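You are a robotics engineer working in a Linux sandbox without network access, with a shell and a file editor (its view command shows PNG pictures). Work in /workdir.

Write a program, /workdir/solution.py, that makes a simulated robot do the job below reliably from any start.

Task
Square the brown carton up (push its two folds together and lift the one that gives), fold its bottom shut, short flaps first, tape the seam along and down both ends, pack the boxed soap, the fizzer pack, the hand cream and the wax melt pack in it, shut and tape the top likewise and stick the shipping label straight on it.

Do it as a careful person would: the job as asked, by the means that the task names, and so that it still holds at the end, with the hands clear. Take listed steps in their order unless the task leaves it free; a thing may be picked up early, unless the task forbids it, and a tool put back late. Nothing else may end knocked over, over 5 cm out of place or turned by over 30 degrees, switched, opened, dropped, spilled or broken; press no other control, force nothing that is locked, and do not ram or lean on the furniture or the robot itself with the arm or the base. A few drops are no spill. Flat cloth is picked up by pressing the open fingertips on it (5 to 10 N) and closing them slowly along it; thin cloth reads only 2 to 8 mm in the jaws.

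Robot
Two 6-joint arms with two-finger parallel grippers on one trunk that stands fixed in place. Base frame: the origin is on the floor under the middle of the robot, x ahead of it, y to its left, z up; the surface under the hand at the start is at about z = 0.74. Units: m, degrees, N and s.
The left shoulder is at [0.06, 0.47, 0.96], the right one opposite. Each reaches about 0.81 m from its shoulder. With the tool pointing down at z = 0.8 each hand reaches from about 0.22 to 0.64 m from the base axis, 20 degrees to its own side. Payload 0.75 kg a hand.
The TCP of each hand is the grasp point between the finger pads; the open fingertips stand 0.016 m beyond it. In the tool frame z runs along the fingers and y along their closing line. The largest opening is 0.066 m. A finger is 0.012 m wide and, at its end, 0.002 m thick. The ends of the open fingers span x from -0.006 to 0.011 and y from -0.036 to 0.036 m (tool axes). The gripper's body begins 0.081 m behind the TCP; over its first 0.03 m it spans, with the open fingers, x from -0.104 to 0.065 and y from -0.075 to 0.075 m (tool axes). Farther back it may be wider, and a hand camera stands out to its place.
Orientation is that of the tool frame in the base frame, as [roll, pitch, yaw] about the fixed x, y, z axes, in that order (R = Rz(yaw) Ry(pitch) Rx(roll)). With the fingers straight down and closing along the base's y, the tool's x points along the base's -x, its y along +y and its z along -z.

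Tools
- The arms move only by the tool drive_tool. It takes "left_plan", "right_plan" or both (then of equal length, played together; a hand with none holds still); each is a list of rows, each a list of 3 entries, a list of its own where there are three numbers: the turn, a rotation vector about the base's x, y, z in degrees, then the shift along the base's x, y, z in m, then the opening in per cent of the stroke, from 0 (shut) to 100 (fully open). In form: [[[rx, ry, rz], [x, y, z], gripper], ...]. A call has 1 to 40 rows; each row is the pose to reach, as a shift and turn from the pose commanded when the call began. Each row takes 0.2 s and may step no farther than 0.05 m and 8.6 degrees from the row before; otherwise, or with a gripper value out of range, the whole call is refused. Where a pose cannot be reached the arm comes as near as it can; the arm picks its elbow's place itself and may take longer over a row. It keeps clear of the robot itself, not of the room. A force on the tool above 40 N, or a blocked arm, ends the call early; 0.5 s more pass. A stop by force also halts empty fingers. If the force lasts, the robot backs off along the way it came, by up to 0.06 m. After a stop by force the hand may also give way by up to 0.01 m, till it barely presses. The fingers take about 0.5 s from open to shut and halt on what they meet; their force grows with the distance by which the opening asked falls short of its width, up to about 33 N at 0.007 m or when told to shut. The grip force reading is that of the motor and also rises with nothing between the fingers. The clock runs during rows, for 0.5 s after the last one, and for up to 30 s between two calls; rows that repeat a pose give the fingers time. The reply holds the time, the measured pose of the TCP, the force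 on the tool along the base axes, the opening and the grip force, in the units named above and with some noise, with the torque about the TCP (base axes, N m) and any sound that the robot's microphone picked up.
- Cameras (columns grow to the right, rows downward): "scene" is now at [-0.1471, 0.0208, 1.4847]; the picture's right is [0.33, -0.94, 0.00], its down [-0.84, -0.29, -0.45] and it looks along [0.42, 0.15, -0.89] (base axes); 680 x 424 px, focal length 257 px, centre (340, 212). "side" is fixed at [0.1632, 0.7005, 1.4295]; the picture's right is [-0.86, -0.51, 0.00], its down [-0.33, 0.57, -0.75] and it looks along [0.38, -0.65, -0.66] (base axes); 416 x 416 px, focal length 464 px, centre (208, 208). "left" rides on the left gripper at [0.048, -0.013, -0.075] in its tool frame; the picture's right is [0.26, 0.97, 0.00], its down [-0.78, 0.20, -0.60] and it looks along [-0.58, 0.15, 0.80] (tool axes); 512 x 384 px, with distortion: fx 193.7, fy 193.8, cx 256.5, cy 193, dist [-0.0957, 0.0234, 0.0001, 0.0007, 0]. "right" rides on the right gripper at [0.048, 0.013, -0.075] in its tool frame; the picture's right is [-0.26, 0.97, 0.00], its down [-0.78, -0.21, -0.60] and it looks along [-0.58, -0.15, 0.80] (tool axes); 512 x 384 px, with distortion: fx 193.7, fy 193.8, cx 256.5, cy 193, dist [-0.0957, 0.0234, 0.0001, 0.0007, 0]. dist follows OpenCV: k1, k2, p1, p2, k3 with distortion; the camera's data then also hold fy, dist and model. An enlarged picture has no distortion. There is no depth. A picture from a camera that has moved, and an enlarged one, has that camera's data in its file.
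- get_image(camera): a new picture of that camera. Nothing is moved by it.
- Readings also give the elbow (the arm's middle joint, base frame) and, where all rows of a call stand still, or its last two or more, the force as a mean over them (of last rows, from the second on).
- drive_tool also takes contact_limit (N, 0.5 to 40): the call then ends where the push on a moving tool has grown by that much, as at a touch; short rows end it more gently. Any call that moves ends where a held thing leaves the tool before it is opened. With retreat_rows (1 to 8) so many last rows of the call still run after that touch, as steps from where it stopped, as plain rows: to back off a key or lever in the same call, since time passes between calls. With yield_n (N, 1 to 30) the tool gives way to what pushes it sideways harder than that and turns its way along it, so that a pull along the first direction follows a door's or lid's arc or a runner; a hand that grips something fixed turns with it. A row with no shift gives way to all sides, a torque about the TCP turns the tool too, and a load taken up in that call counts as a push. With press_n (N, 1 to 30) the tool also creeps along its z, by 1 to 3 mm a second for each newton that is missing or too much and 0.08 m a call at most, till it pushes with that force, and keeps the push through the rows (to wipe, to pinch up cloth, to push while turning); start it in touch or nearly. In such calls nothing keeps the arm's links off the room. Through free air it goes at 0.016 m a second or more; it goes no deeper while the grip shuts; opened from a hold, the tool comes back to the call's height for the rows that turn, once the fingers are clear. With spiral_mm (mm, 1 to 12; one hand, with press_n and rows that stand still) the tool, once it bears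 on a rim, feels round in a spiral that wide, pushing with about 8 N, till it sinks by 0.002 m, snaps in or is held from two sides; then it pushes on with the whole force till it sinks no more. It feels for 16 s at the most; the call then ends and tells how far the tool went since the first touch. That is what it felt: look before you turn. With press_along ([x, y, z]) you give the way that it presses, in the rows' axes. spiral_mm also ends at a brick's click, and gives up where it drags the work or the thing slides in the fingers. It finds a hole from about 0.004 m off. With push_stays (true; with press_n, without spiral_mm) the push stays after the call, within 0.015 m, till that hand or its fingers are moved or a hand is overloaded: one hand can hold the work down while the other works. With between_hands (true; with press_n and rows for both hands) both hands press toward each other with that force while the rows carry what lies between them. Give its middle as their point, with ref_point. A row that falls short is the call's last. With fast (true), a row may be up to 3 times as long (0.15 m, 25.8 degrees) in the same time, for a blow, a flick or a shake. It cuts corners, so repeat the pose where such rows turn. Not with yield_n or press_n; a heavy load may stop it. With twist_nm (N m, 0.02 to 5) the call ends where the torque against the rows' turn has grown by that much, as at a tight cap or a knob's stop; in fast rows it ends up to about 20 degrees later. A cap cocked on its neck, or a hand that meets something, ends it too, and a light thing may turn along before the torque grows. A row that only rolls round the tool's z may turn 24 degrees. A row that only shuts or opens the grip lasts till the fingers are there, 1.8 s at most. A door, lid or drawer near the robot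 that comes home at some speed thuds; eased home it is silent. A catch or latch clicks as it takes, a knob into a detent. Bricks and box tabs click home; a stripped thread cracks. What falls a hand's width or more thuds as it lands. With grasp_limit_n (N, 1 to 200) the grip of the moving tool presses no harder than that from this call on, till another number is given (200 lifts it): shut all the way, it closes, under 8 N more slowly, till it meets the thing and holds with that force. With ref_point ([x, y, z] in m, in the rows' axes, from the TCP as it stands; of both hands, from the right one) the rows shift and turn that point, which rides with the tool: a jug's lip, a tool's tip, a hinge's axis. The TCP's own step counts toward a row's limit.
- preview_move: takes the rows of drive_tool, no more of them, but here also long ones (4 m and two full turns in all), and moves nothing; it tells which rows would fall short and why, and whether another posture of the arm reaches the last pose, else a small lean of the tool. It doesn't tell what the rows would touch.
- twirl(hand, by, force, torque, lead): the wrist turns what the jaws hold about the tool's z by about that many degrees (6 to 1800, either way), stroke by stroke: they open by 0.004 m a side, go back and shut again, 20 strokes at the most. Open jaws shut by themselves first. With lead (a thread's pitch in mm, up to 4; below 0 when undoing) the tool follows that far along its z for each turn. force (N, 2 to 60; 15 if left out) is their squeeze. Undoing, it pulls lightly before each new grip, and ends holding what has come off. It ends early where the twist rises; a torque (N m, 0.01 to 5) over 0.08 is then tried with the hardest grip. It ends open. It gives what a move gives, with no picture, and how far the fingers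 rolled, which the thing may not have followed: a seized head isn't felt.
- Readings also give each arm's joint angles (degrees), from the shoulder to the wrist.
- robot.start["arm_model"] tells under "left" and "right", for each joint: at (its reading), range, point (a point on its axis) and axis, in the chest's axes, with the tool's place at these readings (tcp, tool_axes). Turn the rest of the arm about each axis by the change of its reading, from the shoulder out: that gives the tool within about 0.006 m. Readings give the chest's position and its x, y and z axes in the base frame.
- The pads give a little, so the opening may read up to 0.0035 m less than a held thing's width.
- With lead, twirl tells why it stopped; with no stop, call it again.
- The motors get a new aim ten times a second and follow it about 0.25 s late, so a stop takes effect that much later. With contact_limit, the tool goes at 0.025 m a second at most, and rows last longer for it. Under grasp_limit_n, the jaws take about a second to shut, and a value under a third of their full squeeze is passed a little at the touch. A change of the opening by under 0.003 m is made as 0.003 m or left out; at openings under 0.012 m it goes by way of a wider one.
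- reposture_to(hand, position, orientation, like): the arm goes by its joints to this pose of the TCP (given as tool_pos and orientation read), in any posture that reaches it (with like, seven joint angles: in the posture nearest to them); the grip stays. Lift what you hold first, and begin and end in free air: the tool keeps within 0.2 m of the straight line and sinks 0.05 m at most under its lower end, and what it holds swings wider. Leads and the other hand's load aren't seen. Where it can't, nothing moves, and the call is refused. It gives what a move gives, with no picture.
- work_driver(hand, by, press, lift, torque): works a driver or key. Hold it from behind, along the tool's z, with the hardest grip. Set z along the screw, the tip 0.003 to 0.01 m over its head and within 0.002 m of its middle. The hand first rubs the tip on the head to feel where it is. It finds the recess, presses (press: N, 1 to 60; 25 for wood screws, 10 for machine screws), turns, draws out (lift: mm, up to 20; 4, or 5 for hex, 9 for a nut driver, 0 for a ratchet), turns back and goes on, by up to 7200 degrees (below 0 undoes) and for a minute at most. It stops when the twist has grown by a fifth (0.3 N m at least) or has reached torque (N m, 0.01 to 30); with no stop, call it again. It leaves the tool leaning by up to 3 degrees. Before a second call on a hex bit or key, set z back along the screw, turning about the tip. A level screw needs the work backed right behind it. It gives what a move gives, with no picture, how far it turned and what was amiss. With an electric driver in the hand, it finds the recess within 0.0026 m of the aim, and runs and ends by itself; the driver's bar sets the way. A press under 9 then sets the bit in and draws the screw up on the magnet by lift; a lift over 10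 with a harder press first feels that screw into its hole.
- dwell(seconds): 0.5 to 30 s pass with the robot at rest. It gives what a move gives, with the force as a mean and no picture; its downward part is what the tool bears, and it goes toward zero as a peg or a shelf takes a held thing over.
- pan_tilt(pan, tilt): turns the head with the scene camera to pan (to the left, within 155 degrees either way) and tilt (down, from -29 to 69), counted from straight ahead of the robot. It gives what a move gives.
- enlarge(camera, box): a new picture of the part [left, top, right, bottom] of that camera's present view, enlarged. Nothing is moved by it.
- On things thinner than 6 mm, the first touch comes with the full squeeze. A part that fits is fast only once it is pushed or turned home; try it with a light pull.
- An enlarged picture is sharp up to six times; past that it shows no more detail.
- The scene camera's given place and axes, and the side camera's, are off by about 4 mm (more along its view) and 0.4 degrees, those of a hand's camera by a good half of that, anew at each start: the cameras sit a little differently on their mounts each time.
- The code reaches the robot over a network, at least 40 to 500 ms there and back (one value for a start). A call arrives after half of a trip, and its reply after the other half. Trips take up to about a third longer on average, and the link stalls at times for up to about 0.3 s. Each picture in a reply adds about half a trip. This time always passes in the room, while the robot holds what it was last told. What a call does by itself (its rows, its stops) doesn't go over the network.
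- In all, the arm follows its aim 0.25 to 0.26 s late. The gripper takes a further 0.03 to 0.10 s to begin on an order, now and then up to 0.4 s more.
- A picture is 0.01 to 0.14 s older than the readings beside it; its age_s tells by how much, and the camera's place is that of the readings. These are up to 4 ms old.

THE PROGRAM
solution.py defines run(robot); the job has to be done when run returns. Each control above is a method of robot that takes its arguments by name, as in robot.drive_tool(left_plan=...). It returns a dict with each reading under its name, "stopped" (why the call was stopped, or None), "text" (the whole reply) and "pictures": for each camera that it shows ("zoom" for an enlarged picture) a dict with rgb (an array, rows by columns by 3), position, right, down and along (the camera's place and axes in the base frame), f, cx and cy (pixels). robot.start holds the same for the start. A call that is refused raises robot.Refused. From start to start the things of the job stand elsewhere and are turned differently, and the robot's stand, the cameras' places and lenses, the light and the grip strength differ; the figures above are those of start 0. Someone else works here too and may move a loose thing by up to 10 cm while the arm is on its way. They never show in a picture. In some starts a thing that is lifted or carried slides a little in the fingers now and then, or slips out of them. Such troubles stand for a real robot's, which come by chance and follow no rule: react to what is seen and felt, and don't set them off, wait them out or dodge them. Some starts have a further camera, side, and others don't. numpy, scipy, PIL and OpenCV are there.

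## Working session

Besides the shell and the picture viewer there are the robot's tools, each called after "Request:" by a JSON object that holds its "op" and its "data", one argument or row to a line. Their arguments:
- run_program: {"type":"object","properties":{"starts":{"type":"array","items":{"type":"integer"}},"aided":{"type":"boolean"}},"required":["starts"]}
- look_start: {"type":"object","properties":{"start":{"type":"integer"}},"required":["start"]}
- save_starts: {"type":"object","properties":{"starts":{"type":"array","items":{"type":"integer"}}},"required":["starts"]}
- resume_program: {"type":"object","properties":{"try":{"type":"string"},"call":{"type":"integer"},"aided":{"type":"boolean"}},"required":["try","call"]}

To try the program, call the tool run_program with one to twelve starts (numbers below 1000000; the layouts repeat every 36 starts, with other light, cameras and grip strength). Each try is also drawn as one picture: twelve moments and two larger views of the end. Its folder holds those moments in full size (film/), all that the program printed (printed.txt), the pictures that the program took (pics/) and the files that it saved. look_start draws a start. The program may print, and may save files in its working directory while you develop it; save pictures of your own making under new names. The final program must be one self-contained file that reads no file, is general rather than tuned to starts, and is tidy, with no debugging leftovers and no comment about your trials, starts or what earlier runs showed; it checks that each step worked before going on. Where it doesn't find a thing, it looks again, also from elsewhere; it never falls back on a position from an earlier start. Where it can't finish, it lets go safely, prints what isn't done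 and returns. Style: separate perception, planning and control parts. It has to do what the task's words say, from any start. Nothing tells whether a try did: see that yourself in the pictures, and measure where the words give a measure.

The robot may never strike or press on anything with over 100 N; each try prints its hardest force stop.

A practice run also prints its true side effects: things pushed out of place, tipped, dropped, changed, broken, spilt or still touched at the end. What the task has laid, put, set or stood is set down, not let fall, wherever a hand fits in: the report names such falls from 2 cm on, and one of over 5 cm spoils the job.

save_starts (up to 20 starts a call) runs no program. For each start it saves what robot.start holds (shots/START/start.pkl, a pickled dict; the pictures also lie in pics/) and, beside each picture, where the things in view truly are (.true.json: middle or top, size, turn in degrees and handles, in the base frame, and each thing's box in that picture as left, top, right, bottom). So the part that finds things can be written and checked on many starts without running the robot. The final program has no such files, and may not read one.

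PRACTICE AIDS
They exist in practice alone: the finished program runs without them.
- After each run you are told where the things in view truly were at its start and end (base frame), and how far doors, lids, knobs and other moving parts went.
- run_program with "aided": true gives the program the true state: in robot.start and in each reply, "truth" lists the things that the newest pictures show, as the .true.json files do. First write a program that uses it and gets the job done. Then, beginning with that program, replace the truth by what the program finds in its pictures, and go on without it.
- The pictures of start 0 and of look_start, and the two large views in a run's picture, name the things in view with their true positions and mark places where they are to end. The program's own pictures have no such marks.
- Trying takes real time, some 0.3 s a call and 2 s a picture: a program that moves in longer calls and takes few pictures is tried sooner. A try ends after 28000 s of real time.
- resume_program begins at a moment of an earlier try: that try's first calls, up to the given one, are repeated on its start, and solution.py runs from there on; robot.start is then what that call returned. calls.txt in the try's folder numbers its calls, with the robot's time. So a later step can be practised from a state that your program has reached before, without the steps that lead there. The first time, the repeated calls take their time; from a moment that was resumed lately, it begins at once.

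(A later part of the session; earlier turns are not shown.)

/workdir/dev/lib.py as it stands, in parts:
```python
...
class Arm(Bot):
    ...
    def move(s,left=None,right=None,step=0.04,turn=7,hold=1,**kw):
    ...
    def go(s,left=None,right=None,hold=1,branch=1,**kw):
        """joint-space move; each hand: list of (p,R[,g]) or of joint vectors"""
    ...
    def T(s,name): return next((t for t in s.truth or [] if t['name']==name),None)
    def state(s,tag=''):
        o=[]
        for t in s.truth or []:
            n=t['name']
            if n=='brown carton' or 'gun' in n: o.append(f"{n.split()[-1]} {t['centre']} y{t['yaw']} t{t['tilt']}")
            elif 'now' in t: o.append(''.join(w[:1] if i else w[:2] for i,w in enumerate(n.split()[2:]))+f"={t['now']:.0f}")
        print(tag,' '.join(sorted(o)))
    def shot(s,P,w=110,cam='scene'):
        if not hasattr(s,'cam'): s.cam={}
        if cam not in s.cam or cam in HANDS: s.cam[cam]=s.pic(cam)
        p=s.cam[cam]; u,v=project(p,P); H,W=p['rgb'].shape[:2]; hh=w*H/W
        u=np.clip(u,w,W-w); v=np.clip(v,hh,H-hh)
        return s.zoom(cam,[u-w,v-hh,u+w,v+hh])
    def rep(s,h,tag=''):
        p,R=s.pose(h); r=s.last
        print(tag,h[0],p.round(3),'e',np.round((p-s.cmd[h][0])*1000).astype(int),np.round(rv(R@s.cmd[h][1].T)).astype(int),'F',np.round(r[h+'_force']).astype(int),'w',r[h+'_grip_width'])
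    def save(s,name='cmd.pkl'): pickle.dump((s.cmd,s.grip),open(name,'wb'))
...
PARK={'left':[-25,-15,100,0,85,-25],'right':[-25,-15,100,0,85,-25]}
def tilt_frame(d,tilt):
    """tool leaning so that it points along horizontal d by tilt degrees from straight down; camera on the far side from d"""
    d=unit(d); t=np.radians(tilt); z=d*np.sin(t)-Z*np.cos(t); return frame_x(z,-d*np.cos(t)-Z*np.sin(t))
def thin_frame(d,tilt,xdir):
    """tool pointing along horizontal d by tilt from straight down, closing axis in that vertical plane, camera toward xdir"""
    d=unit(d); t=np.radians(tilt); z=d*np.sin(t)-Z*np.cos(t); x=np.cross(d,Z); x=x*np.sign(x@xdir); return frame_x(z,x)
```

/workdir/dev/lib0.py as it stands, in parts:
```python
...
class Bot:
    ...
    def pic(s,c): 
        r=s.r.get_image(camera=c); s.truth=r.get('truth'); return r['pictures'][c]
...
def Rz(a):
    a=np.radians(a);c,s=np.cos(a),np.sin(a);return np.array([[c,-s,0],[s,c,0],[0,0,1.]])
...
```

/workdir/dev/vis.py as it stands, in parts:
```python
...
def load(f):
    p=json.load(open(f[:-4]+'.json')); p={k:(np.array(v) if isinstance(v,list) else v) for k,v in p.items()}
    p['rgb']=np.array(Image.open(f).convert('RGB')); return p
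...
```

View /tmp/a.png

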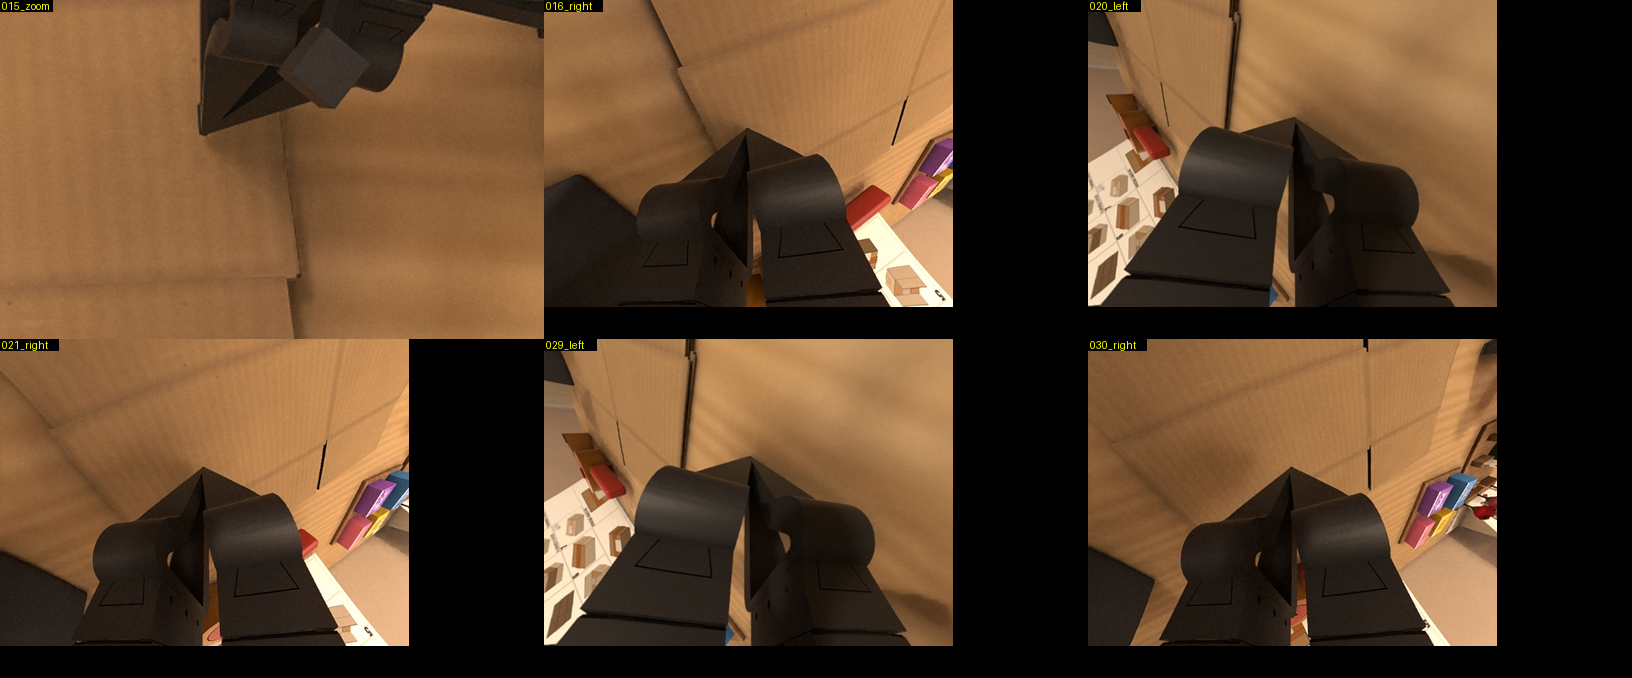

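```bash
cd /workdir; ls; ls dev; cat dev/lib0.py; cat dev/lib.py; cat solution.py
```

```text
dev
m.py
pics
runs
shots
solution.py
start0
__pycache__
lib.py
lib0.py
ov.py
vis.py
import numpy as np, json, os, sys
from scipy.spatial.transform import Rotation as Rot, Slerp
np.set_printoptions(precision=4, suppress=True, linewidth=200)
def unit(v):
    v=np.asarray(v,float); return v/np.linalg.norm(v)
def rpy(o): return Rot.from_euler('xyz',o,degrees=True).as_matrix()
def rot(axis,deg): return Rot.from_rotvec(unit(axis)*np.radians(deg)).as_matrix()
def frame(z,y):
    z=unit(z); y=np.asarray(y,float); y=unit(y-z*(y@z)); return np.column_stack([np.cross(y,z),y,z])
def frame_x(z,x):
    z=unit(z); x=np.asarray(x,float); x=unit(x-z*(x@z)); return np.column_stack([x,np.cross(z,x),z])
def rv(R): return np.degrees(Rot.from_matrix(R).as_rotvec())
class Bot:
    def __init__(s,robot,cmd=None):
        s.r=robot; s.last=robot.start
        s.cmd={h:s.pose(h) for h in('left','right')}
        s.grip={h:100. for h in s.cmd}
    def pose(s,h): return np.array(s.last[h+'_tool_pos']),rpy(s.last[h+'_orientation'])
    def move(s,left=None,right=None,step=0.04,turn=7,hold=1,**kw):
        """each: list of (p,R,grip) waypoints"""
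        W={h:w for h,w in(('left',left),('right',right)) if w is not None}
        n=max(len(w) for w in W.values())
        cur={h:(*s.cmd[h],s.grip[h]) for h in W}
        rows={h:[] for h in W}
        for i in range(n):
            nx={}
            for h,w in W.items():
                t=w[min(i,len(w)-1)]
                nx[h]=tuple(cur[h][j] if (j>=len(t) or t[j] is None) else (np.array(t[j],float) if j<2 else t[j]) for j in range(3))
            k=max([1]+[int(np.ceil(max(np.linalg.norm(nx[h][0]-cur[h][0])/step,np.linalg.norm(rv(nx[h][1]@cur[h][1].T))/turn)-1e-6)) for h in W])
            for h in W:
                d=np.radians(rv(nx[h][1]@cur[h][1].T))
                for j in range(1,k+1):
                    a=j/k
                    rows[h].append((cur[h][0]+a*(nx[h][0]-cur[h][0]),Rot.from_rotvec(a*d).as_matrix()@cur[h][1],nx[h][2]))
            cur=nx
        for h in W: rows[h]+= [rows[h][-1]]*hold
        N=len(next(iter(rows.values())))
        for a in range(0,N,40):
            args={h+'_plan':[[rv(R@s.cmd[h][1].T).tolist(),(p-s.cmd[h][0]).tolist(),float(g)] for p,R,g in rows[h][a:a+40]] for h in W}
            s.last=r=s.r.drive_tool(**args,**kw)
            for h in W:
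                p,R,g=rows[h][min(a+39,N-1)]
                s.cmd[h]=(p,R); s.grip[h]=g
            if r['stopped']:
                print('STOP',r['stopped'])
                for h in W: s.cmd[h]=s.pose(h)
                break
        return r
    def rep(s,h,tag=''):
        p,R=s.pose(h); r=s.last
        print(tag,h,'p',p,'err',np.round((p-s.cmd[h][0])*1000,1),'rerr',np.round(rv(R@s.cmd[h][1].T),1),'F',r[h+'_force'],'w',r[h+'_grip_width'],'gf',r[h+'_grip_force'],'q',r[h+'_joint angles'])
    def pic(s,c): 
        r=s.r.get_image(camera=c); s.truth=r.get('truth'); return r['pictures'][c]
    def zoom(s,c,box): 
        r=s.r.enlarge(camera=c,box=[int(b) for b in box]); s.truth=r.get('truth'); return r['pictures']['zoom']
def look_pose(h,eye,at,up=(0,0,1)):
    sg=1 if h=='left' else -1
    c=np.array([0.048,-0.013*sg,-0.075]); al=unit([-0.58,0.15*sg,0.80]); ri=unit([0.26*sg,0.97,0])
    ri=unit(ri-al*(ri@al)); C=np.column_stack([ri,np.cross(al,ri),al])
    a=unit(np.array(at)-eye); d=np.array(up,float); d=unit(d-a*(d@a))   # picture's down = up (camera hangs below)
    Wc=np.column_stack([np.cross(d,a),d,a]); R=Wc@C.T
    return np.array(eye)-R@c,R
SH={'left':np.array([0.06,0.47,0.96]),'right':np.array([0.06,-0.47,0.96])}
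SG={'left':-1,'right':1}
LO=np.array([-175,-104,2,-175,-105,-175.]);HI=np.array([175,70,178,175,126,175.])
def Rz(a):
    a=np.radians(a);c,s=np.cos(a),np.sin(a);return np.array([[c,-s,0],[s,c,0],[0,0,1.]])
def Ry(a):
    a=np.radians(a);c,s=np.cos(a),np.sin(a);return np.array([[c,0,s],[0,1.,0],[-s,0,c]])
def Rx(a):
    a=np.radians(a);c,s=np.cos(a),np.sin(a);return np.array([[1.,0,0],[0,c,-s],[0,s,c]])
def fk(h,q):
    g=SG[h]; A=Rz(g*q[0])@Ry(q[1]); e=SH[h]+A@[0.06,0,0.3]; B=A@Ry(q[2]); w=e+B@[0,0,0.3]
    R=B@Rz(g*q[3])@Ry(q[4])@Rz(g*q[5]); return w+R@[0,0,0.2],R,e,w
def ik(h,p,R):
    """both wrist solutions, with margin to limits (deg)"""
    g=SG[h]; w=np.array(p)-R@[0,0,0.2]-SH[h]; q1=np.degrees(np.arctan2(w[1],w[0])); r=np.hypot(w[0],w[1]); d=np.linalg.norm(w)
    a,b=np.hypot(.06,.3),.3
    if d>a+b-1e-4: return []
    ph=np.degrees(np.arctan2(r,w[2])); al=np.degrees(np.arccos(np.clip((a*a+d*d-b*b)/(2*a*d),-1,1))); be=np.degrees(np.arccos(np.clip((b*b+d*d-a*a)/(2*b*d),-1,1)))
    q2=ph-al-11.31; q4=ph+be-q2
    M=(Rz(q1)@Ry(q2+q4)).T@R; out=[]
    for s in(1,-1):
        q6=s*np.degrees(np.arccos(np.clip(M[2,2],-1,1))); q5=np.degrees(np.arctan2(s*M[1,2],s*M[0,2])); q7=np.degrees(np.arctan2(s*M[2,1],-s*M[2,0]))
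        q=np.array([g*q1,q2,q4,g*q5,q6,g*q7]); out.append((q,min((q-LO).min(),(HI-q).min())))
    return out
from lib0 import *
from vis import project, ray, onplane
import pickle
Z=np.array([0,0,1.]); X=np.array([1.,0,0]); Y=np.array([0,1.,0]); TABLE=0.74
HANDS=('left','right')
def ang(A,B): return np.linalg.norm(rv(A@B.T))
class Arm(Bot):
    def q(s,h): return np.delete(s.last[h+'_joint angles'],2)
    def near(s,h,p,R,q0):
        c=ik(h,p,R)
        if not c: raise RuntimeError(f'{h} out of reach {p} z={R[:,2]}')
        return min(c,key=lambda t:np.abs(t[0]-q0).sum()+(1000 if t[1]<0 else 0))
    def play(s,rows,**kw):
        """rows: {hand:[(p,R,g)]} absolute commanded poses"""
        N=max(len(v) for v in rows.values())
        rows={h:list(v)+[v[-1]]*(N-len(v)) for h,v in rows.items()}
        for a in range(0,N,40):
            args={h+'_plan':[[rv(R@s.cmd[h][1].T).tolist(),(p-s.cmd[h][0]).tolist(),float(g)] for p,R,g in rows[h][a:a+40]] for h in rows}
            s.last=r=s.r.drive_tool(**args,**kw)
            for h in rows:
                p,R,g=rows[h][min(a+39,N-1)]; s.cmd[h]=(p,R); s.grip[h]=g
            odd=[l for l in r['text'].split('\n') if not l.startswith(('clock','left_','right_','chest','head','left joints','right joints'))]
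            if odd: print('  TEXT',[l.replace('the force on the tool changed by as much as was asked; the commanded pose now lies on the row\'s line, as far along as the tool got','touch') for l in odd])
            s.truth=r.get('truth')
            if r['stopped'] or any('short' in l for l in odd):
                for h in rows: s.cmd[h]=s.pose(h)
                break
        return r
    def line_rows(s,W,step=0.04,turn=7):
        n=max(len(w) for w in W.values()); cur={h:(*s.cmd[h],s.grip[h]) for h in W}; rows={h:[] for h in W}
        for i in range(n):
            nx={}
            for h,w in W.items():
                t=w[min(i,len(w)-1)]
                nx[h]=tuple(cur[h][j] if (j>=len(t) or t[j] is None) else (np.array(t[j],float) if j<2 else t[j]) for j in range(3))
            k=max([1]+[int(np.ceil(max(np.linalg.norm(nx[h][0]-cur[h][0])/step,ang(nx[h][1],cur[h][1])/turn)-1e-6)) for h in W])
            for h in W:
                d=np.radians(rv(nx[h][1]@cur[h][1].T))
                for j in range(1,k+1):
                    rows[h].append((cur[h][0]+j/k*(nx[h][0]-cur[h][0]),Rot.from_rotvec(j/k*d).as_matrix()@cur[h][1],nx[h][2]))
            cur=nx
        return rows
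    def move(s,left=None,right=None,step=0.04,turn=7,hold=1,**kw):
        rows=s.line_rows({h:w for h,w in(('left',left),('right',right)) if w is not None},step,turn)
        for h in rows:
            q=s.q(h); worst=99; jump=0; sing=99
            for p,R,g in rows[h]:
                q2,m=s.near(h,p,R,q); worst=min(worst,m); jump=max(jump,np.abs(q2-q).max()); sing=min(sing,abs(q2[4])); q=q2
            if worst<1 or jump>35 or sing<8: print(f'  WARN {h} margin {worst:.0f} jump {jump:.0f} sing {sing:.0f} q {q.round()}')
            rows[h]+=[rows[h][-1]]*hold
        return s.play(rows,**kw)
    def joint_rows(s,h,q0,q1,g):
        ts=np.linspace(0,1,200); P=[fk(h,q0+t*(q1-q0))[:2] for t in ts]; out=[]; last=0
        for i in range(1,200):
            if i==199 or np.linalg.norm(P[i+1][0]-P[last][0])>0.044 or ang(P[i+1][1],P[last][1])>7.5 or np.abs(q1-q0).max()*(ts[i+1]-ts[last])>12:
                out.append((*P[i],g)); last=i
        return out
    def go(s,left=None,right=None,hold=1,branch=1,**kw):
        """joint-space move; each hand: list of (p,R[,g]) or of joint vectors"""
        rows={}
        for h,w in(('left',left),('right',right)):
            if w is None: continue
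            q=s.near(h,*s.cmd[h],s.q(h))[0] if ik(h,*s.cmd[h]) else s.q(h); rows[h]=[]; g=s.grip[h]
            for t in w:
                if len(t)==6: q2=np.array(t,float)
                else:
                    c=ik(h,np.array(t[0],float),t[1])
                    if not c: raise RuntimeError(f'{h} out of reach {t[0]}')
                    q2,m=c[0 if branch>0 else 1]
                    if m<1 or abs(q2[4])<8: print('  WARN go',h,q2.round())
                    if len(t)>2: g=t[2]
                rows[h]+=s.joint_rows(h,q,q2,g); q=q2
            rows[h]+=[rows[h][-1]]*hold
        return s.play(rows,**kw)
    def settle(s,h,p,R=None,n=2,tol=0.0015,**kw):
        for _ in range(n):
            e=np.array(p)-s.pose(h)[0]
            if np.linalg.norm(e)<tol: break
            s.move(**{h:[(s.cmd[h][0]+e,None if R is None else R@s.pose(h)[1].T@s.cmd[h][1])]},**kw)
    def T(s,name): return next((t for t in s.truth or [] if t['name']==name),None)
    def state(s,tag=''):
        o=[]
        for t in s.truth or []:
            n=t['name']
            if n=='brown carton' or 'gun' in n: o.append(f"{n.split()[-1]} {t['centre']} y{t['yaw']} t{t['tilt']}")
            elif 'now' in t: o.append(''.join(w[:1] if i else w[:2] for i,w in enumerate(n.split()[2:]))+f"={t['now']:.0f}")
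        print(tag,' '.join(sorted(o)))
    def shot(s,P,w=110,cam='scene'):
        if not hasattr(s,'cam'): s.cam={}
        if cam not in s.cam or cam in HANDS: s.cam[cam]=s.pic(cam)
        p=s.cam[cam]; u,v=project(p,P); H,W=p['rgb'].shape[:2]; hh=w*H/W
        u=np.clip(u,w,W-w); v=np.clip(v,hh,H-hh)
        return s.zoom(cam,[u-w,v-hh,u+w,v+hh])
    def rep(s,h,tag=''):
        p,R=s.pose(h); r=s.last
        print(tag,h[0],p.round(3),'e',np.round((p-s.cmd[h][0])*1000).astype(int),np.round(rv(R@s.cmd[h][1].T)).astype(int),'F',np.round(r[h+'_force']).astype(int),'w',r[h+'_grip_width'])
    def save(s,name='cmd.pkl'): pickle.dump((s.cmd,s.grip),open(name,'wb'))
    def restore(s,path): s.cmd,s.grip=pickle.load(open(path,'rb'))
PARK={'left':[-25,-15,100,0,85,-25],'right':[-25,-15,100,0,85,-25]}
def tilt_frame(d,tilt):
    """tool leaning so that it points along horizontal d by tilt degrees from straight down; camera on the far side from d"""
    d=unit(d); t=np.radians(tilt); z=d*np.sin(t)-Z*np.cos(t); return frame_x(z,-d*np.cos(t)-Z*np.sin(t))
def thin_frame(d,tilt,xdir):
    """tool pointing along horizontal d by tilt from straight down, closing axis in that vertical plane, camera toward xdir"""
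    d=unit(d); t=np.radians(tilt); z=d*np.sin(t)-Z*np.cos(t); x=np.cross(d,Z); x=x*np.sign(x@xdir); return frame_x(z,x)
import sys,os
sys.path.insert(0,'/workdir/dev')
from lib import *
def run(robot):
    b=Arm(robot)
    robot.pan_tilt(pan=0,tilt=55)
    c=np.array([0.343,0.183,TABLE]); ex=Rz(-87)@X
    L=c-0.11*ex; H=c+0.11*ex; Rr=c+0.26*ex
    tip=np.array([0.0025,0,0.017])
    def at(P,R): return P-R@tip
    RL=thin_frame(ex,40,-X); RR=thin_frame(-ex,20,-X)
    b.go(left=[(at(L-0.04*ex+0.08*Z,RL),RL,0)],right=[(at(Rr+0.008*ex+0.12*Z,RR),RR,0)])
    b.move(left=[(at(L-0.04*ex+0.02*Z,RL),RL)],right=[(at(Rr+0.008*ex+0.04*Z,RR),RR)])
    b.move(left=[(at(L-0.06*ex,RL),RL)],step=0.005,contact_limit=6); b.rep('left','touch')
    b.move(right=[(at(Rr+0.008*ex+0.0*Z,RR),RR)],step=0.005,contact_limit=6); b.rep('right','touch')
    pr=b.cmd['right'][0]
    b.move(right=[(pr-0.04*ex+0.004*Z,)],step=0.005); b.rep('right'); b.state()
    b.move(right=[(pr-0.025*ex+0.004*Z,),(pr-0.025*ex-0.02*Z,)],step=0.005,contact_limit=6); b.rep('right','touch'); b.state()
    pr=b.cmd['right'][0]
    b.move(right=[(pr+0.008*Z,)],step=0.005); b.settle('right',pr+0.008*Z,n=3,tol=0.0005); b.rep('right'); pr=b.cmd['right'][0]
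    b.shot(Rr,30); b.pic('right')
    for e,u in ((0.02,0),(0.035,0),(0.045,0.0),(0.05,0.012),(0.052,0.03),(0.060,0.03),(0.07,0.03),(0.078,0.035)):
        r=b.move(right=[(pr-e*ex+u*Z,)],step=0.005); b.rep('left');b.rep('right'); b.state(e)
        if r['stopped']: break
        if e==0.045: b.pic('left'); b.pic('right')
    b.pic('left'); b.pic('right')
    b.save()
```

```bash
cd /workdir; cat m.py; cat dev/vis.py; ls runs; ls shots/2 shots/2/pics; python3 -c "
import json
t=json.load(open('shots/2/pics/000_scene.true.json'))
t=t if isinstance(t,list) else t.get('things',t)
for x in t: print(x)
" | cut -c1-260
```

```text
#!/usr/bin/env python3
"""montage: m.py out cols scale files..."""
import sys
from PIL import Image, ImageDraw
out,cols,sc=sys.argv[1],int(sys.argv[2]),float(sys.argv[3])
fs=sys.argv[4:]
ims=[Image.open(f).convert('RGB') for f in fs]
ims=[m.resize((int(m.width*sc),int(m.height*sc)),Image.LANCZOS) for m in ims]
w=max(m.width for m in ims);h=max(m.height for m in ims)
rows=(len(ims)+cols-1)//cols
W=Image.new('RGB',(w*cols,h*rows))
for i,m in enumerate(ims):
    d=ImageDraw.Draw(m); t=fs[i].split('/')[-1][:-4]
    d.rectangle((0,0,6*len(t)+4,11),fill=(0,0,0)); d.text((2,0),t,fill=(255,255,0))
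    W.paste(m,(w*(i%cols),h*(i//cols)))
W.save(out)
import numpy as np, json, cv2
from PIL import Image
def load(f):
    p=json.load(open(f[:-4]+'.json')); p={k:(np.array(v) if isinstance(v,list) else v) for k,v in p.items()}
    p['rgb']=np.array(Image.open(f).convert('RGB')); return p
def project(p,P):
    d=np.asarray(P,float)-p['position']; z=d@p['along']; x=d@p['right']/z; y=d@p['down']/z
    if 'dist' in p:
        k1,k2,p1,p2,k3=p['dist']; r=x*x+y*y; s=1+k1*r+k2*r*r+k3*r**3
        x,y=x*s+2*p1*x*y+p2*(r+2*x*x),y*s+p1*(r+2*y*y)+2*p2*x*y
    return np.stack([p['cx']+p['f']*x,p['cy']+p.get('fy',p['f'])*y],-1)
def ray(p,uv):
    uv=np.asarray(uv,float); x=(uv[...,0]-p['cx'])/p['f']; y=(uv[...,1]-p['cy'])/p.get('fy',p['f'])
    if 'dist' in p:
        q=cv2.undistortPoints(np.stack([x,y],-1).reshape(-1,1,2),np.eye(3),np.array(p['dist'],float)).reshape(uv.shape); x,y=q[...,0],q[...,1]
    return x[...,None]*p['right']+y[...,None]*p['down']+p['along']
def onplane(p,uv,z):
    d=ray(p,uv); return p['position']+d*((z-p['position'][2])/d[...,2])[...,None]
def rect(p,z,x0,x1,y0,y1,res=0.0005):
    X,Y=np.meshgrid(np.arange(x1,x0,-res),np.arange(y1,y0,-res),indexing='ij')
    uv=project(p,np.stack([X,Y,np.full_like(X,z)],-1)).astype(np.float32)
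    return cv2.remap(p['rgb'],uv[...,0]-0.5,uv[...,1]-0.5,cv2.INTER_CUBIC)
002_start0
003_start0
005_start0
006_start1
006_start10
006_start12
006_start15
006_start19
006_start2
006_start22
006_start3
006_start4
006_start6
006_start7
006_start9
007_start0
008_start4
009_start4
010_start4
011_start4
012_start4
013_start4
014_start2
shots/2:
pics
start.pkl

shots/2/pics:
000_left.json
000_left.png
000_left.true.json
000_right.json
000_right.png
000_right.true.json
000_scene.json
000_scene.png
000_scene.true.json
000_side.json
000_side.png
000_side.true.json
{'name': 'brown carton', 'centre': [0.343, 0.183, 0.742], 'size': [0.22, 0.101, 0.004], 'yaw': -87.0, 'tilt': 0, 'foot_top_z': [0.74, 0.743]}
{'name': 'boxed soap', 'centre': [0.705, 0.406, 0.763], 'size': [0.078, 0.05, 0.03], 'yaw': 171.0, 'tilt': 0, 'foot_top_z': [0.748, 0.778], 'box': [199, 130, 225, 155]}
{'name': 'brown carton inside', 'top': [0.298, 0.18, 0.818], 'size': [0.208, 0.138], 'yaw': -87.0}
{'name': 'fizzer pack', 'centre': [0.603, 0.423, 0.767], 'size': [0.078, 0.042, 0.038], 'yaw': 171.0, 'tilt': 0, 'foot_top_z': [0.748, 0.786], 'box': [185, 150, 212, 178]}
{'name': 'hand cream', 'centre': [0.69, 0.325, 0.764], 'size': [0.085, 0.036, 0.032], 'yaw': 171.0, 'tilt': 0, 'foot_top_z': [0.748, 0.78], 'box': [225, 132, 247, 158]}
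{'name': 'wax melt pack', 'centre': [0.587, 0.344, 0.761], 'size': [0.07, 0.052, 0.026], 'yaw': 171.0, 'tilt': 0, 'foot_top_z': [0.748, 0.774], 'box': [210, 157, 237, 181]}
{'name': 'shipping label', 'centre': [0.366, -0.224, 0.815], 'size': [0.076, 0.114, 0.0], 'yaw': -88.0, 'tilt': 0, 'foot_top_z': [0.814, 0.816], 'box': [408, 196, 447, 234]}
{'name': 'pink rosette', 'centre': [0.488, 0.524, 0.786], 'size': [0.051, 0.041, 0.055], 'yaw': -90.0, 'tilt': 6, 'foot_top_z': [0.757, 0.816], 'box': [139, 183, 160, 196]}
{'name': 'brown carton back bottom flap', 'centre': [0.262, 0.028, 0.751], 'handles': [[0.234, -0.009, 0.751]], 'moves': 'turns', 'axis': [0.05, -1.0, 0.0], 'pivot': [0.3, 0.03, 0.751], 'now': 0.0, 'shut_open': [90.0, 0.0], 'box': [283, 248, 372, 281]}
{'name': 'brown carton back wall', 'centre': [0.351, 0.033, 0.751], 'moves': 'turns', 'axis': [-1.0, -0.05, 0.0], 'pivot': [0.357, -0.077, 0.749], 'now': 178.0, 'shut_open': [90.0, 0.0], 'box': [283, 216, 370, 254]}
{'name': 'hat box price card', 'centre': [0.562, 0.52, 0.783], 'size': [0.042, 0.002, 0.07], 'yaw': -90.0, 'tilt': 2, 'foot_top_z': [0.748, 0.818], 'box': [148, 162, 168, 174]}
{'name': 'brown carton back top flap', 'centre': [0.44, 0.038, 0.751], 'handles': [[0.469, 0.04, 0.751]], 'moves': 'turns', 'axis': [-0.05, 1.0, 0.0], 'pivot': [0.402, 0.036, 0.751], 'now': 0.0, 'shut_open': [90.0, 0.0], 'box': [286, 195, 364, 221]}
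{'name': 'brown carton front bottom flap', 'centre': [0.254, 0.178, 0.742], 'handles': [[0.223, 0.212, 0.742]], 'moves': 'turns', 'axis': [-0.05, 1.0, 0.0], 'pivot': [0.292, 0.18, 0.742], 'now': 0.0, 'shut_open': [90.0, 0.0], 'box': [264, 255, 310, 282]}
{'name': 'brown carton left bottom flap', 'centre': [0.256, 0.213, 0.748], 'handles': [[0.228, 0.188, 0.749]], 'moves': 'turns', 'axis': [0.05, -1.0, 0.03], 'pivot': [0.294, 0.215, 0.748], 'now': 0.0, 'shut_open': [90.0, 0.0], 'box': [221, 252, 282, 283]}
{'name': 'greeting card pick', 'centre': [0.628, 0.522, 0.805], 'size': [0.056, 0.004, 0.115], 'yaw': -90.0, 'tilt': 2, 'foot_top_z': [0.747, 0.864], 'box': [145, 134, 170, 158]}
{'name': 'brown carton left wall', 'centre': [0.341, 0.218, 0.748], 'moves': 'turns', 'axis': [-1.0, -0.05, 0.0], 'pivot': [0.345, 0.143, 0.749], 'now': 2.0, 'shut_open': [90.0, 0.0], 'box': [224, 222, 284, 257]}
```

View /workdir/start0/pics/000_side.png

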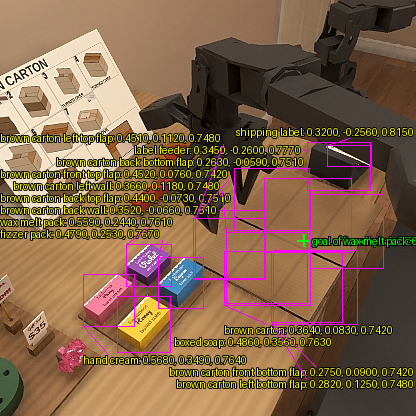

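```bash
cd /workdir; cat > solution.py <<'E'
import sys,os
sys.path.insert(0,'/workdir/dev')
from lib import *
def run(robot):
    b=Arm(robot)
    robot.pan_tilt(pan=5,tilt=55)
    c=np.array([0.343,0.183,TABLE]); ex=Rz(-87)@X
    Rr=c+0.26*ex
    tip=np.array([0.0025,0,0.017])
    def at(P,R,t=tip): return P-R@t
    RV=tilt_frame(-ex,10)
    b.go(right=[(at(Rr+0.025*ex+0.10*Z,RV),RV,0)],left=[PARK['left']])
    b.move(right=[(at(Rr+0.025*ex-0.008*Z,RV),RV)],step=0.02); b.rep('right','down')
    b.move(right=[(at(Rr+0.025*ex+0.008*Z,RV),RV),(at(Rr-0.07*ex+0.008*Z,RV),RV)],step=0.01); b.rep('right','slid'); b.state()
    t=b.T('brown carton'); c=np.array(t['centre']); c[2]=TABLE; ex=Rz(t['yaw'])@X
    L=c-0.11*ex; Rr=c+0.26*ex
    RL=thin_frame(ex,45,-X); RR=tilt_frame(-ex,44)
    low=np.array([0.008,0,0.017])
    b.move(right=[(at(Rr+0.03*ex+0.04*Z,RV),RV)])
    b.go(left=[(at(L-0.02*ex+0.08*Z,RL),RL,0)],right=[(at(Rr+0.03*ex+0.05*Z,RR,low),RR,0)])
    b.move(left=[(at(L-0.02*ex-0.006*Z,RL),RL)],right=[(at(Rr+0.03*ex-0.006*Z,RR,low),RR)],step=0.01); b.rep('left','down'); b.rep('right','down')
    b.shot(Rr,30); b.shot(L,30)
    pr=at(Rr+0.004*Z,RR,low); pl=at(L-0.02*ex+0.0*Z,RL)
    b.move(left=[(pl,)],right=[(pr+0.03*ex,)]); b.rep('left'); b.rep('right')
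    for e,u in ((0.0,0),(0.02,0),(0.035,0),(0.05,0),(0.06,0.0),(0.06,0.015),(0.062,0.03),(0.07,0.045)):
        r=b.move(right=[(pr-e*ex+u*Z,)],step=0.005); b.rep('left');b.rep('right'); b.state((e,u))
        if r['stopped']: break
        if e==0.035: b.shot(Rr-0.02*ex,30); b.shot(L-0.02*ex,30); b.pic('left'); b.pic('right')
    b.pic('left'); b.pic('right')
    b.save()
E
```

```text
(no output)
```

Request:
{"op": "run_program", "data": {
  "starts": [2],
  "aided": true
}}

```text
start 2: the program ran to its end; ended at 19 s after 14 calls; force stops 3, the hardest at 51 N; side effects: order label is still touched; picture: runs/015_start2/film.png
truly, at the start (base frame, m): brown carton middle [0.343, 0.183, 0.742], turned -87.0 degrees; boxed soap middle [0.705, 0.406, 0.763], turned 171.0 degrees; brown carton inside top [0.298, 0.18, 0.818], turned -87.0 degrees; fizzer pack middle [0.603, 0.423, 0.767], turned 171.0 degrees; hand cream middle [0.69, 0.325, 0.764], turned 171.0 degrees; wax melt pack middle [0.587, 0.344, 0.761], turned 171.0 degrees; shipping label middle [0.366, -0.224, 0.815], turned -88.0 degrees; pink rosette middle [0.488, 0.524, 0.786], turned -90.0 degrees; brown carton back bottom flap middle [0.262, 0.028, 0.751], turned to 0.0 degrees (shut 90.0, open 0.0); brown carton back wall middle [0.351, 0.033, 0.751], turned to 178.0 degrees (shut 90.0, open 0.0); hat box price card middle [0.562, 0.52, 0.783], turned -90.0 degrees; brown carton back top flap middle [0.44, 0.038, 0.751], turned to 0.0 degrees (shut 90.0, open 0.0); brown carton front bottom flap middle [0.254, 0.178, 0.742], turned to 0.0 degrees (shut 90.0, open 0.0); brown carton left bottom flap middle [0.256, 0.213, 0.748], turned to 0.0 degrees (shut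 90.0, open 0.0); greeting card pick middle [0.628, 0.522, 0.805], turned -90.0 degrees; brown carton left wall middle [0.341, 0.218, 0.748], turned to 2.0 degrees (shut 90.0, open 0.0)
truly, at the end (base frame, m): brown carton middle [0.344, 0.181, 0.742], turned -88.0 degrees; boxed soap middle [0.705, 0.406, 0.763], turned 171.0 degrees; brown carton inside top [0.299, 0.18, 0.818], turned -88.0 degrees; fizzer pack middle [0.603, 0.423, 0.767], turned 171.0 degrees; hand cream middle [0.69, 0.325, 0.764], turned 171.0 degrees; wax melt pack middle [0.587, 0.344, 0.761], turned 171.0 degrees; shipping label middle [0.366, -0.224, 0.815], turned -88.0 degrees; label feeder middle [0.392, -0.222, 0.777], turned -88.0 degrees; brown carton left wall middle [0.343, 0.217, 0.748], turned to 2.0 degrees (shut 90.0, open 0.0); brown carton left top flap middle [0.427, 0.22, 0.748], turned to 0.0 degrees (shut 90.0, open 0.0); brown carton left bottom flap middle [0.258, 0.213, 0.748], turned to 0.0 degrees (shut 90.0, open 0.0); brown carton back wall middle [0.35, 0.032, 0.751], turned to 178.0 degrees (shut 90.0, open 0.0); brown carton back top flap middle [0.439, 0.035, 0.751], turned to 0.0 degrees (shut 90.0, open 0.0); brown carton front top flap middle [0.433, 0.185, 0.742], turned to -0.0 degrees (shut 90.0, open 0.0); brown carton front bottom flap middle [0.255, 0.178, 0.742], turned to -0.0 degrees (shut 90.0, open 0.0); brown carton back bottom flap middle [0.261, 0.028, 0.751], turned to 0.0 degrees (shut 90.0, open 0.0)
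truly, parts that move: brown carton back bottom flap turns from 90 (shut) to 0 (open) degrees: 0 at the start, 0 to 0 on the way, 0 at the end; brown carton back wall turns from 90 (shut) to 0 (open) degrees: 178 at the start, 178 to 178 on the way, 178 at the end; brown carton back top flap turns from 90 (shut) to 0 (open) degrees: 0 at the start, 0 to 0 on the way, 0 at the end; brown carton front bottom flap turns from 90 (shut) to 0 (open) degrees: 0 at the start, 0 to 0 on the way, -0 at the end; brown carton left bottom flap turns from 90 (shut) to 0 (open) degrees: 0 at the start, 0 to 0 on the way, 0 at the end; brown carton left wall turns from 90 (shut) to 0 (open) degrees: 2 at the start, 2 to 2 on the way, 2 at the end; brown carton front top flap turns from 90 (shut) to 0 (open) degrees: 0 at the start, 0 to 0 on the way, -0 at the end; brown carton left top flap turns from 90 (shut) to 0 (open) degrees: 0 at the start, 0 to 0 on the way, 0 at the end
down r [ 0.356 -0.104  0.76 ] e [-2 -2 11] [0 2 0] F [0 0 1] w 0.0
slid r [ 0.351 -0.013  0.769] e [-2 -6  3] [0 2 0] F [-4 -5  2] w 0.0
 babf=0 batf=0 baw=178 carton [0.343, 0.183, 0.742] y-87.0 t0 frbf=0 frtf=0 lebf=0 letf=0 lew=2
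  TEXT ['stops so far: 1, the hardest at 51 N', 'stopped in row 7 (right hand): the force on the tool passed its limit at 51 N (the readings are from after the stop); the commanded pose is now the measured one']
down l [0.338 0.327 0.791] e [0 0 0] [0 0 0] F [ 1 -1 -4] w 0.0
down r [ 0.357 -0.112  0.804] e [0 0 0] [0 0 0] F [-1 -1  4] w 0.0
  TEXT ['stops so far: 2, the hardest at 51 N', 'stopped in row 3 (right hand): the force on the tool passed its limit at 49 N (the readings are from after the stop); the commanded pose is now the measured one']
 l [0.34  0.327 0.778] e [0 0 0] [0 0 0] F [ 2  1 -4] w 0.0
 r [ 0.361 -0.111  0.806] e [0 0 0] [0 0 0] F [-1  0  3] w 0.0
  TEXT ['stops so far: 3, the hardest at 51 N', 'stopped in row 5 (right hand): the force on the tool passed its limit at 50 N (the readings are from after the stop); the commanded pose is now the measured one']
 l [0.34  0.327 0.779] e [-1  0  1] [0 0 0] F [1 0 0] w 0.0
 r [ 0.364 -0.109  0.807] e [0 0 0] [0 0 0] F [1 1 2] w 0.0
(0.0, 0) babf=0 batf=0 baw=178 carton [0.344, 0.181, 0.742] y-88.0 t0 frbf=-0 frtf=-0 lebf=0 letf=0 lew=2
```

```bash
cd /workdir; ls runs/014_start2/pics | head -30; python3 m.py /tmp/a.png 2 1 shots/2/pics/000_left.png shots/2/pics/000_right.png shots/5/pics/000_left.png shots/5/pics/000_right.png; python3 - <<'E'
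import pickle
s=pickle.load(open('shots/2/start.pkl','rb'))
print(s.keys()); print(s['arm_model']['left'])
E
```

```text
000_left.json
000_left.png
000_right.json
000_right.png
000_scene.json
000_scene.png
000_side.json
000_side.png
014_scene.json
014_scene.png
015_zoom.json
015_zoom.png
016_right.json
016_right.png
020_left.json
020_left.png
021_right.json
021_right.png
029_left.json
029_left.png
030_right.json
030_right.png
dict_keys(['stopped', 'text', 'clock', 'left_tool_pos', 'left_orientation', 'left_force', 'left_wrist_torque', 'left_grip_width', 'left_grip_force', 'left_joint angles', 'left_elbow', 'right_tool_pos', 'right_orientation', 'right_force', 'right_wrist_torque', 'right_grip_width', 'right_grip_force', 'right_joint angles', 'right_elbow', 'chest position', 'chest axes', 'head pan, tilt', 'pictures', 'arm_model'])
{'at': [4.19, -6.96, 0.0, 114.11, 0.04, 73.97, 4.08], 'range': [[-175.0, 175.0], [-104.0, 70.0], [0.0, 0.0], [2.0, 178.0], [-175.0, 175.0], [-105.0, 126.0], [-175.0, 175.0]], 'point': [[0.06, 0.47, -0.048], [0.06, 0.47, 0.0], [0.06, 0.47, 0.0], [0.0827, 0.4683, 0.305], [0.2733, 0.4544, 0.246], [0.3686, 0.4474, 0.2165], [0.3665, 0.4475, 0.1118]], 'axis': [[0.0, 0.0, -1.0], [0.0731, 0.9973, 0.0], [0.0, 0.0, 0.0], [0.0731, 0.9973, 0.0], [-0.953, 0.0698, 0.2949], [0.0729, 0.9973, -0.0006], [0.0196, -0.0008, 0.9998]], 'slides': [False, False, False, False, False, False, False], 'tcp': [0.3647, 0.4476, 0.0168], 'tool_axes': [[-0.9998, 0.0008, 0.0188], [0.0009, 1.0, 0.0008], [-0.0188, 0.0008, -0.9998]]}
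```

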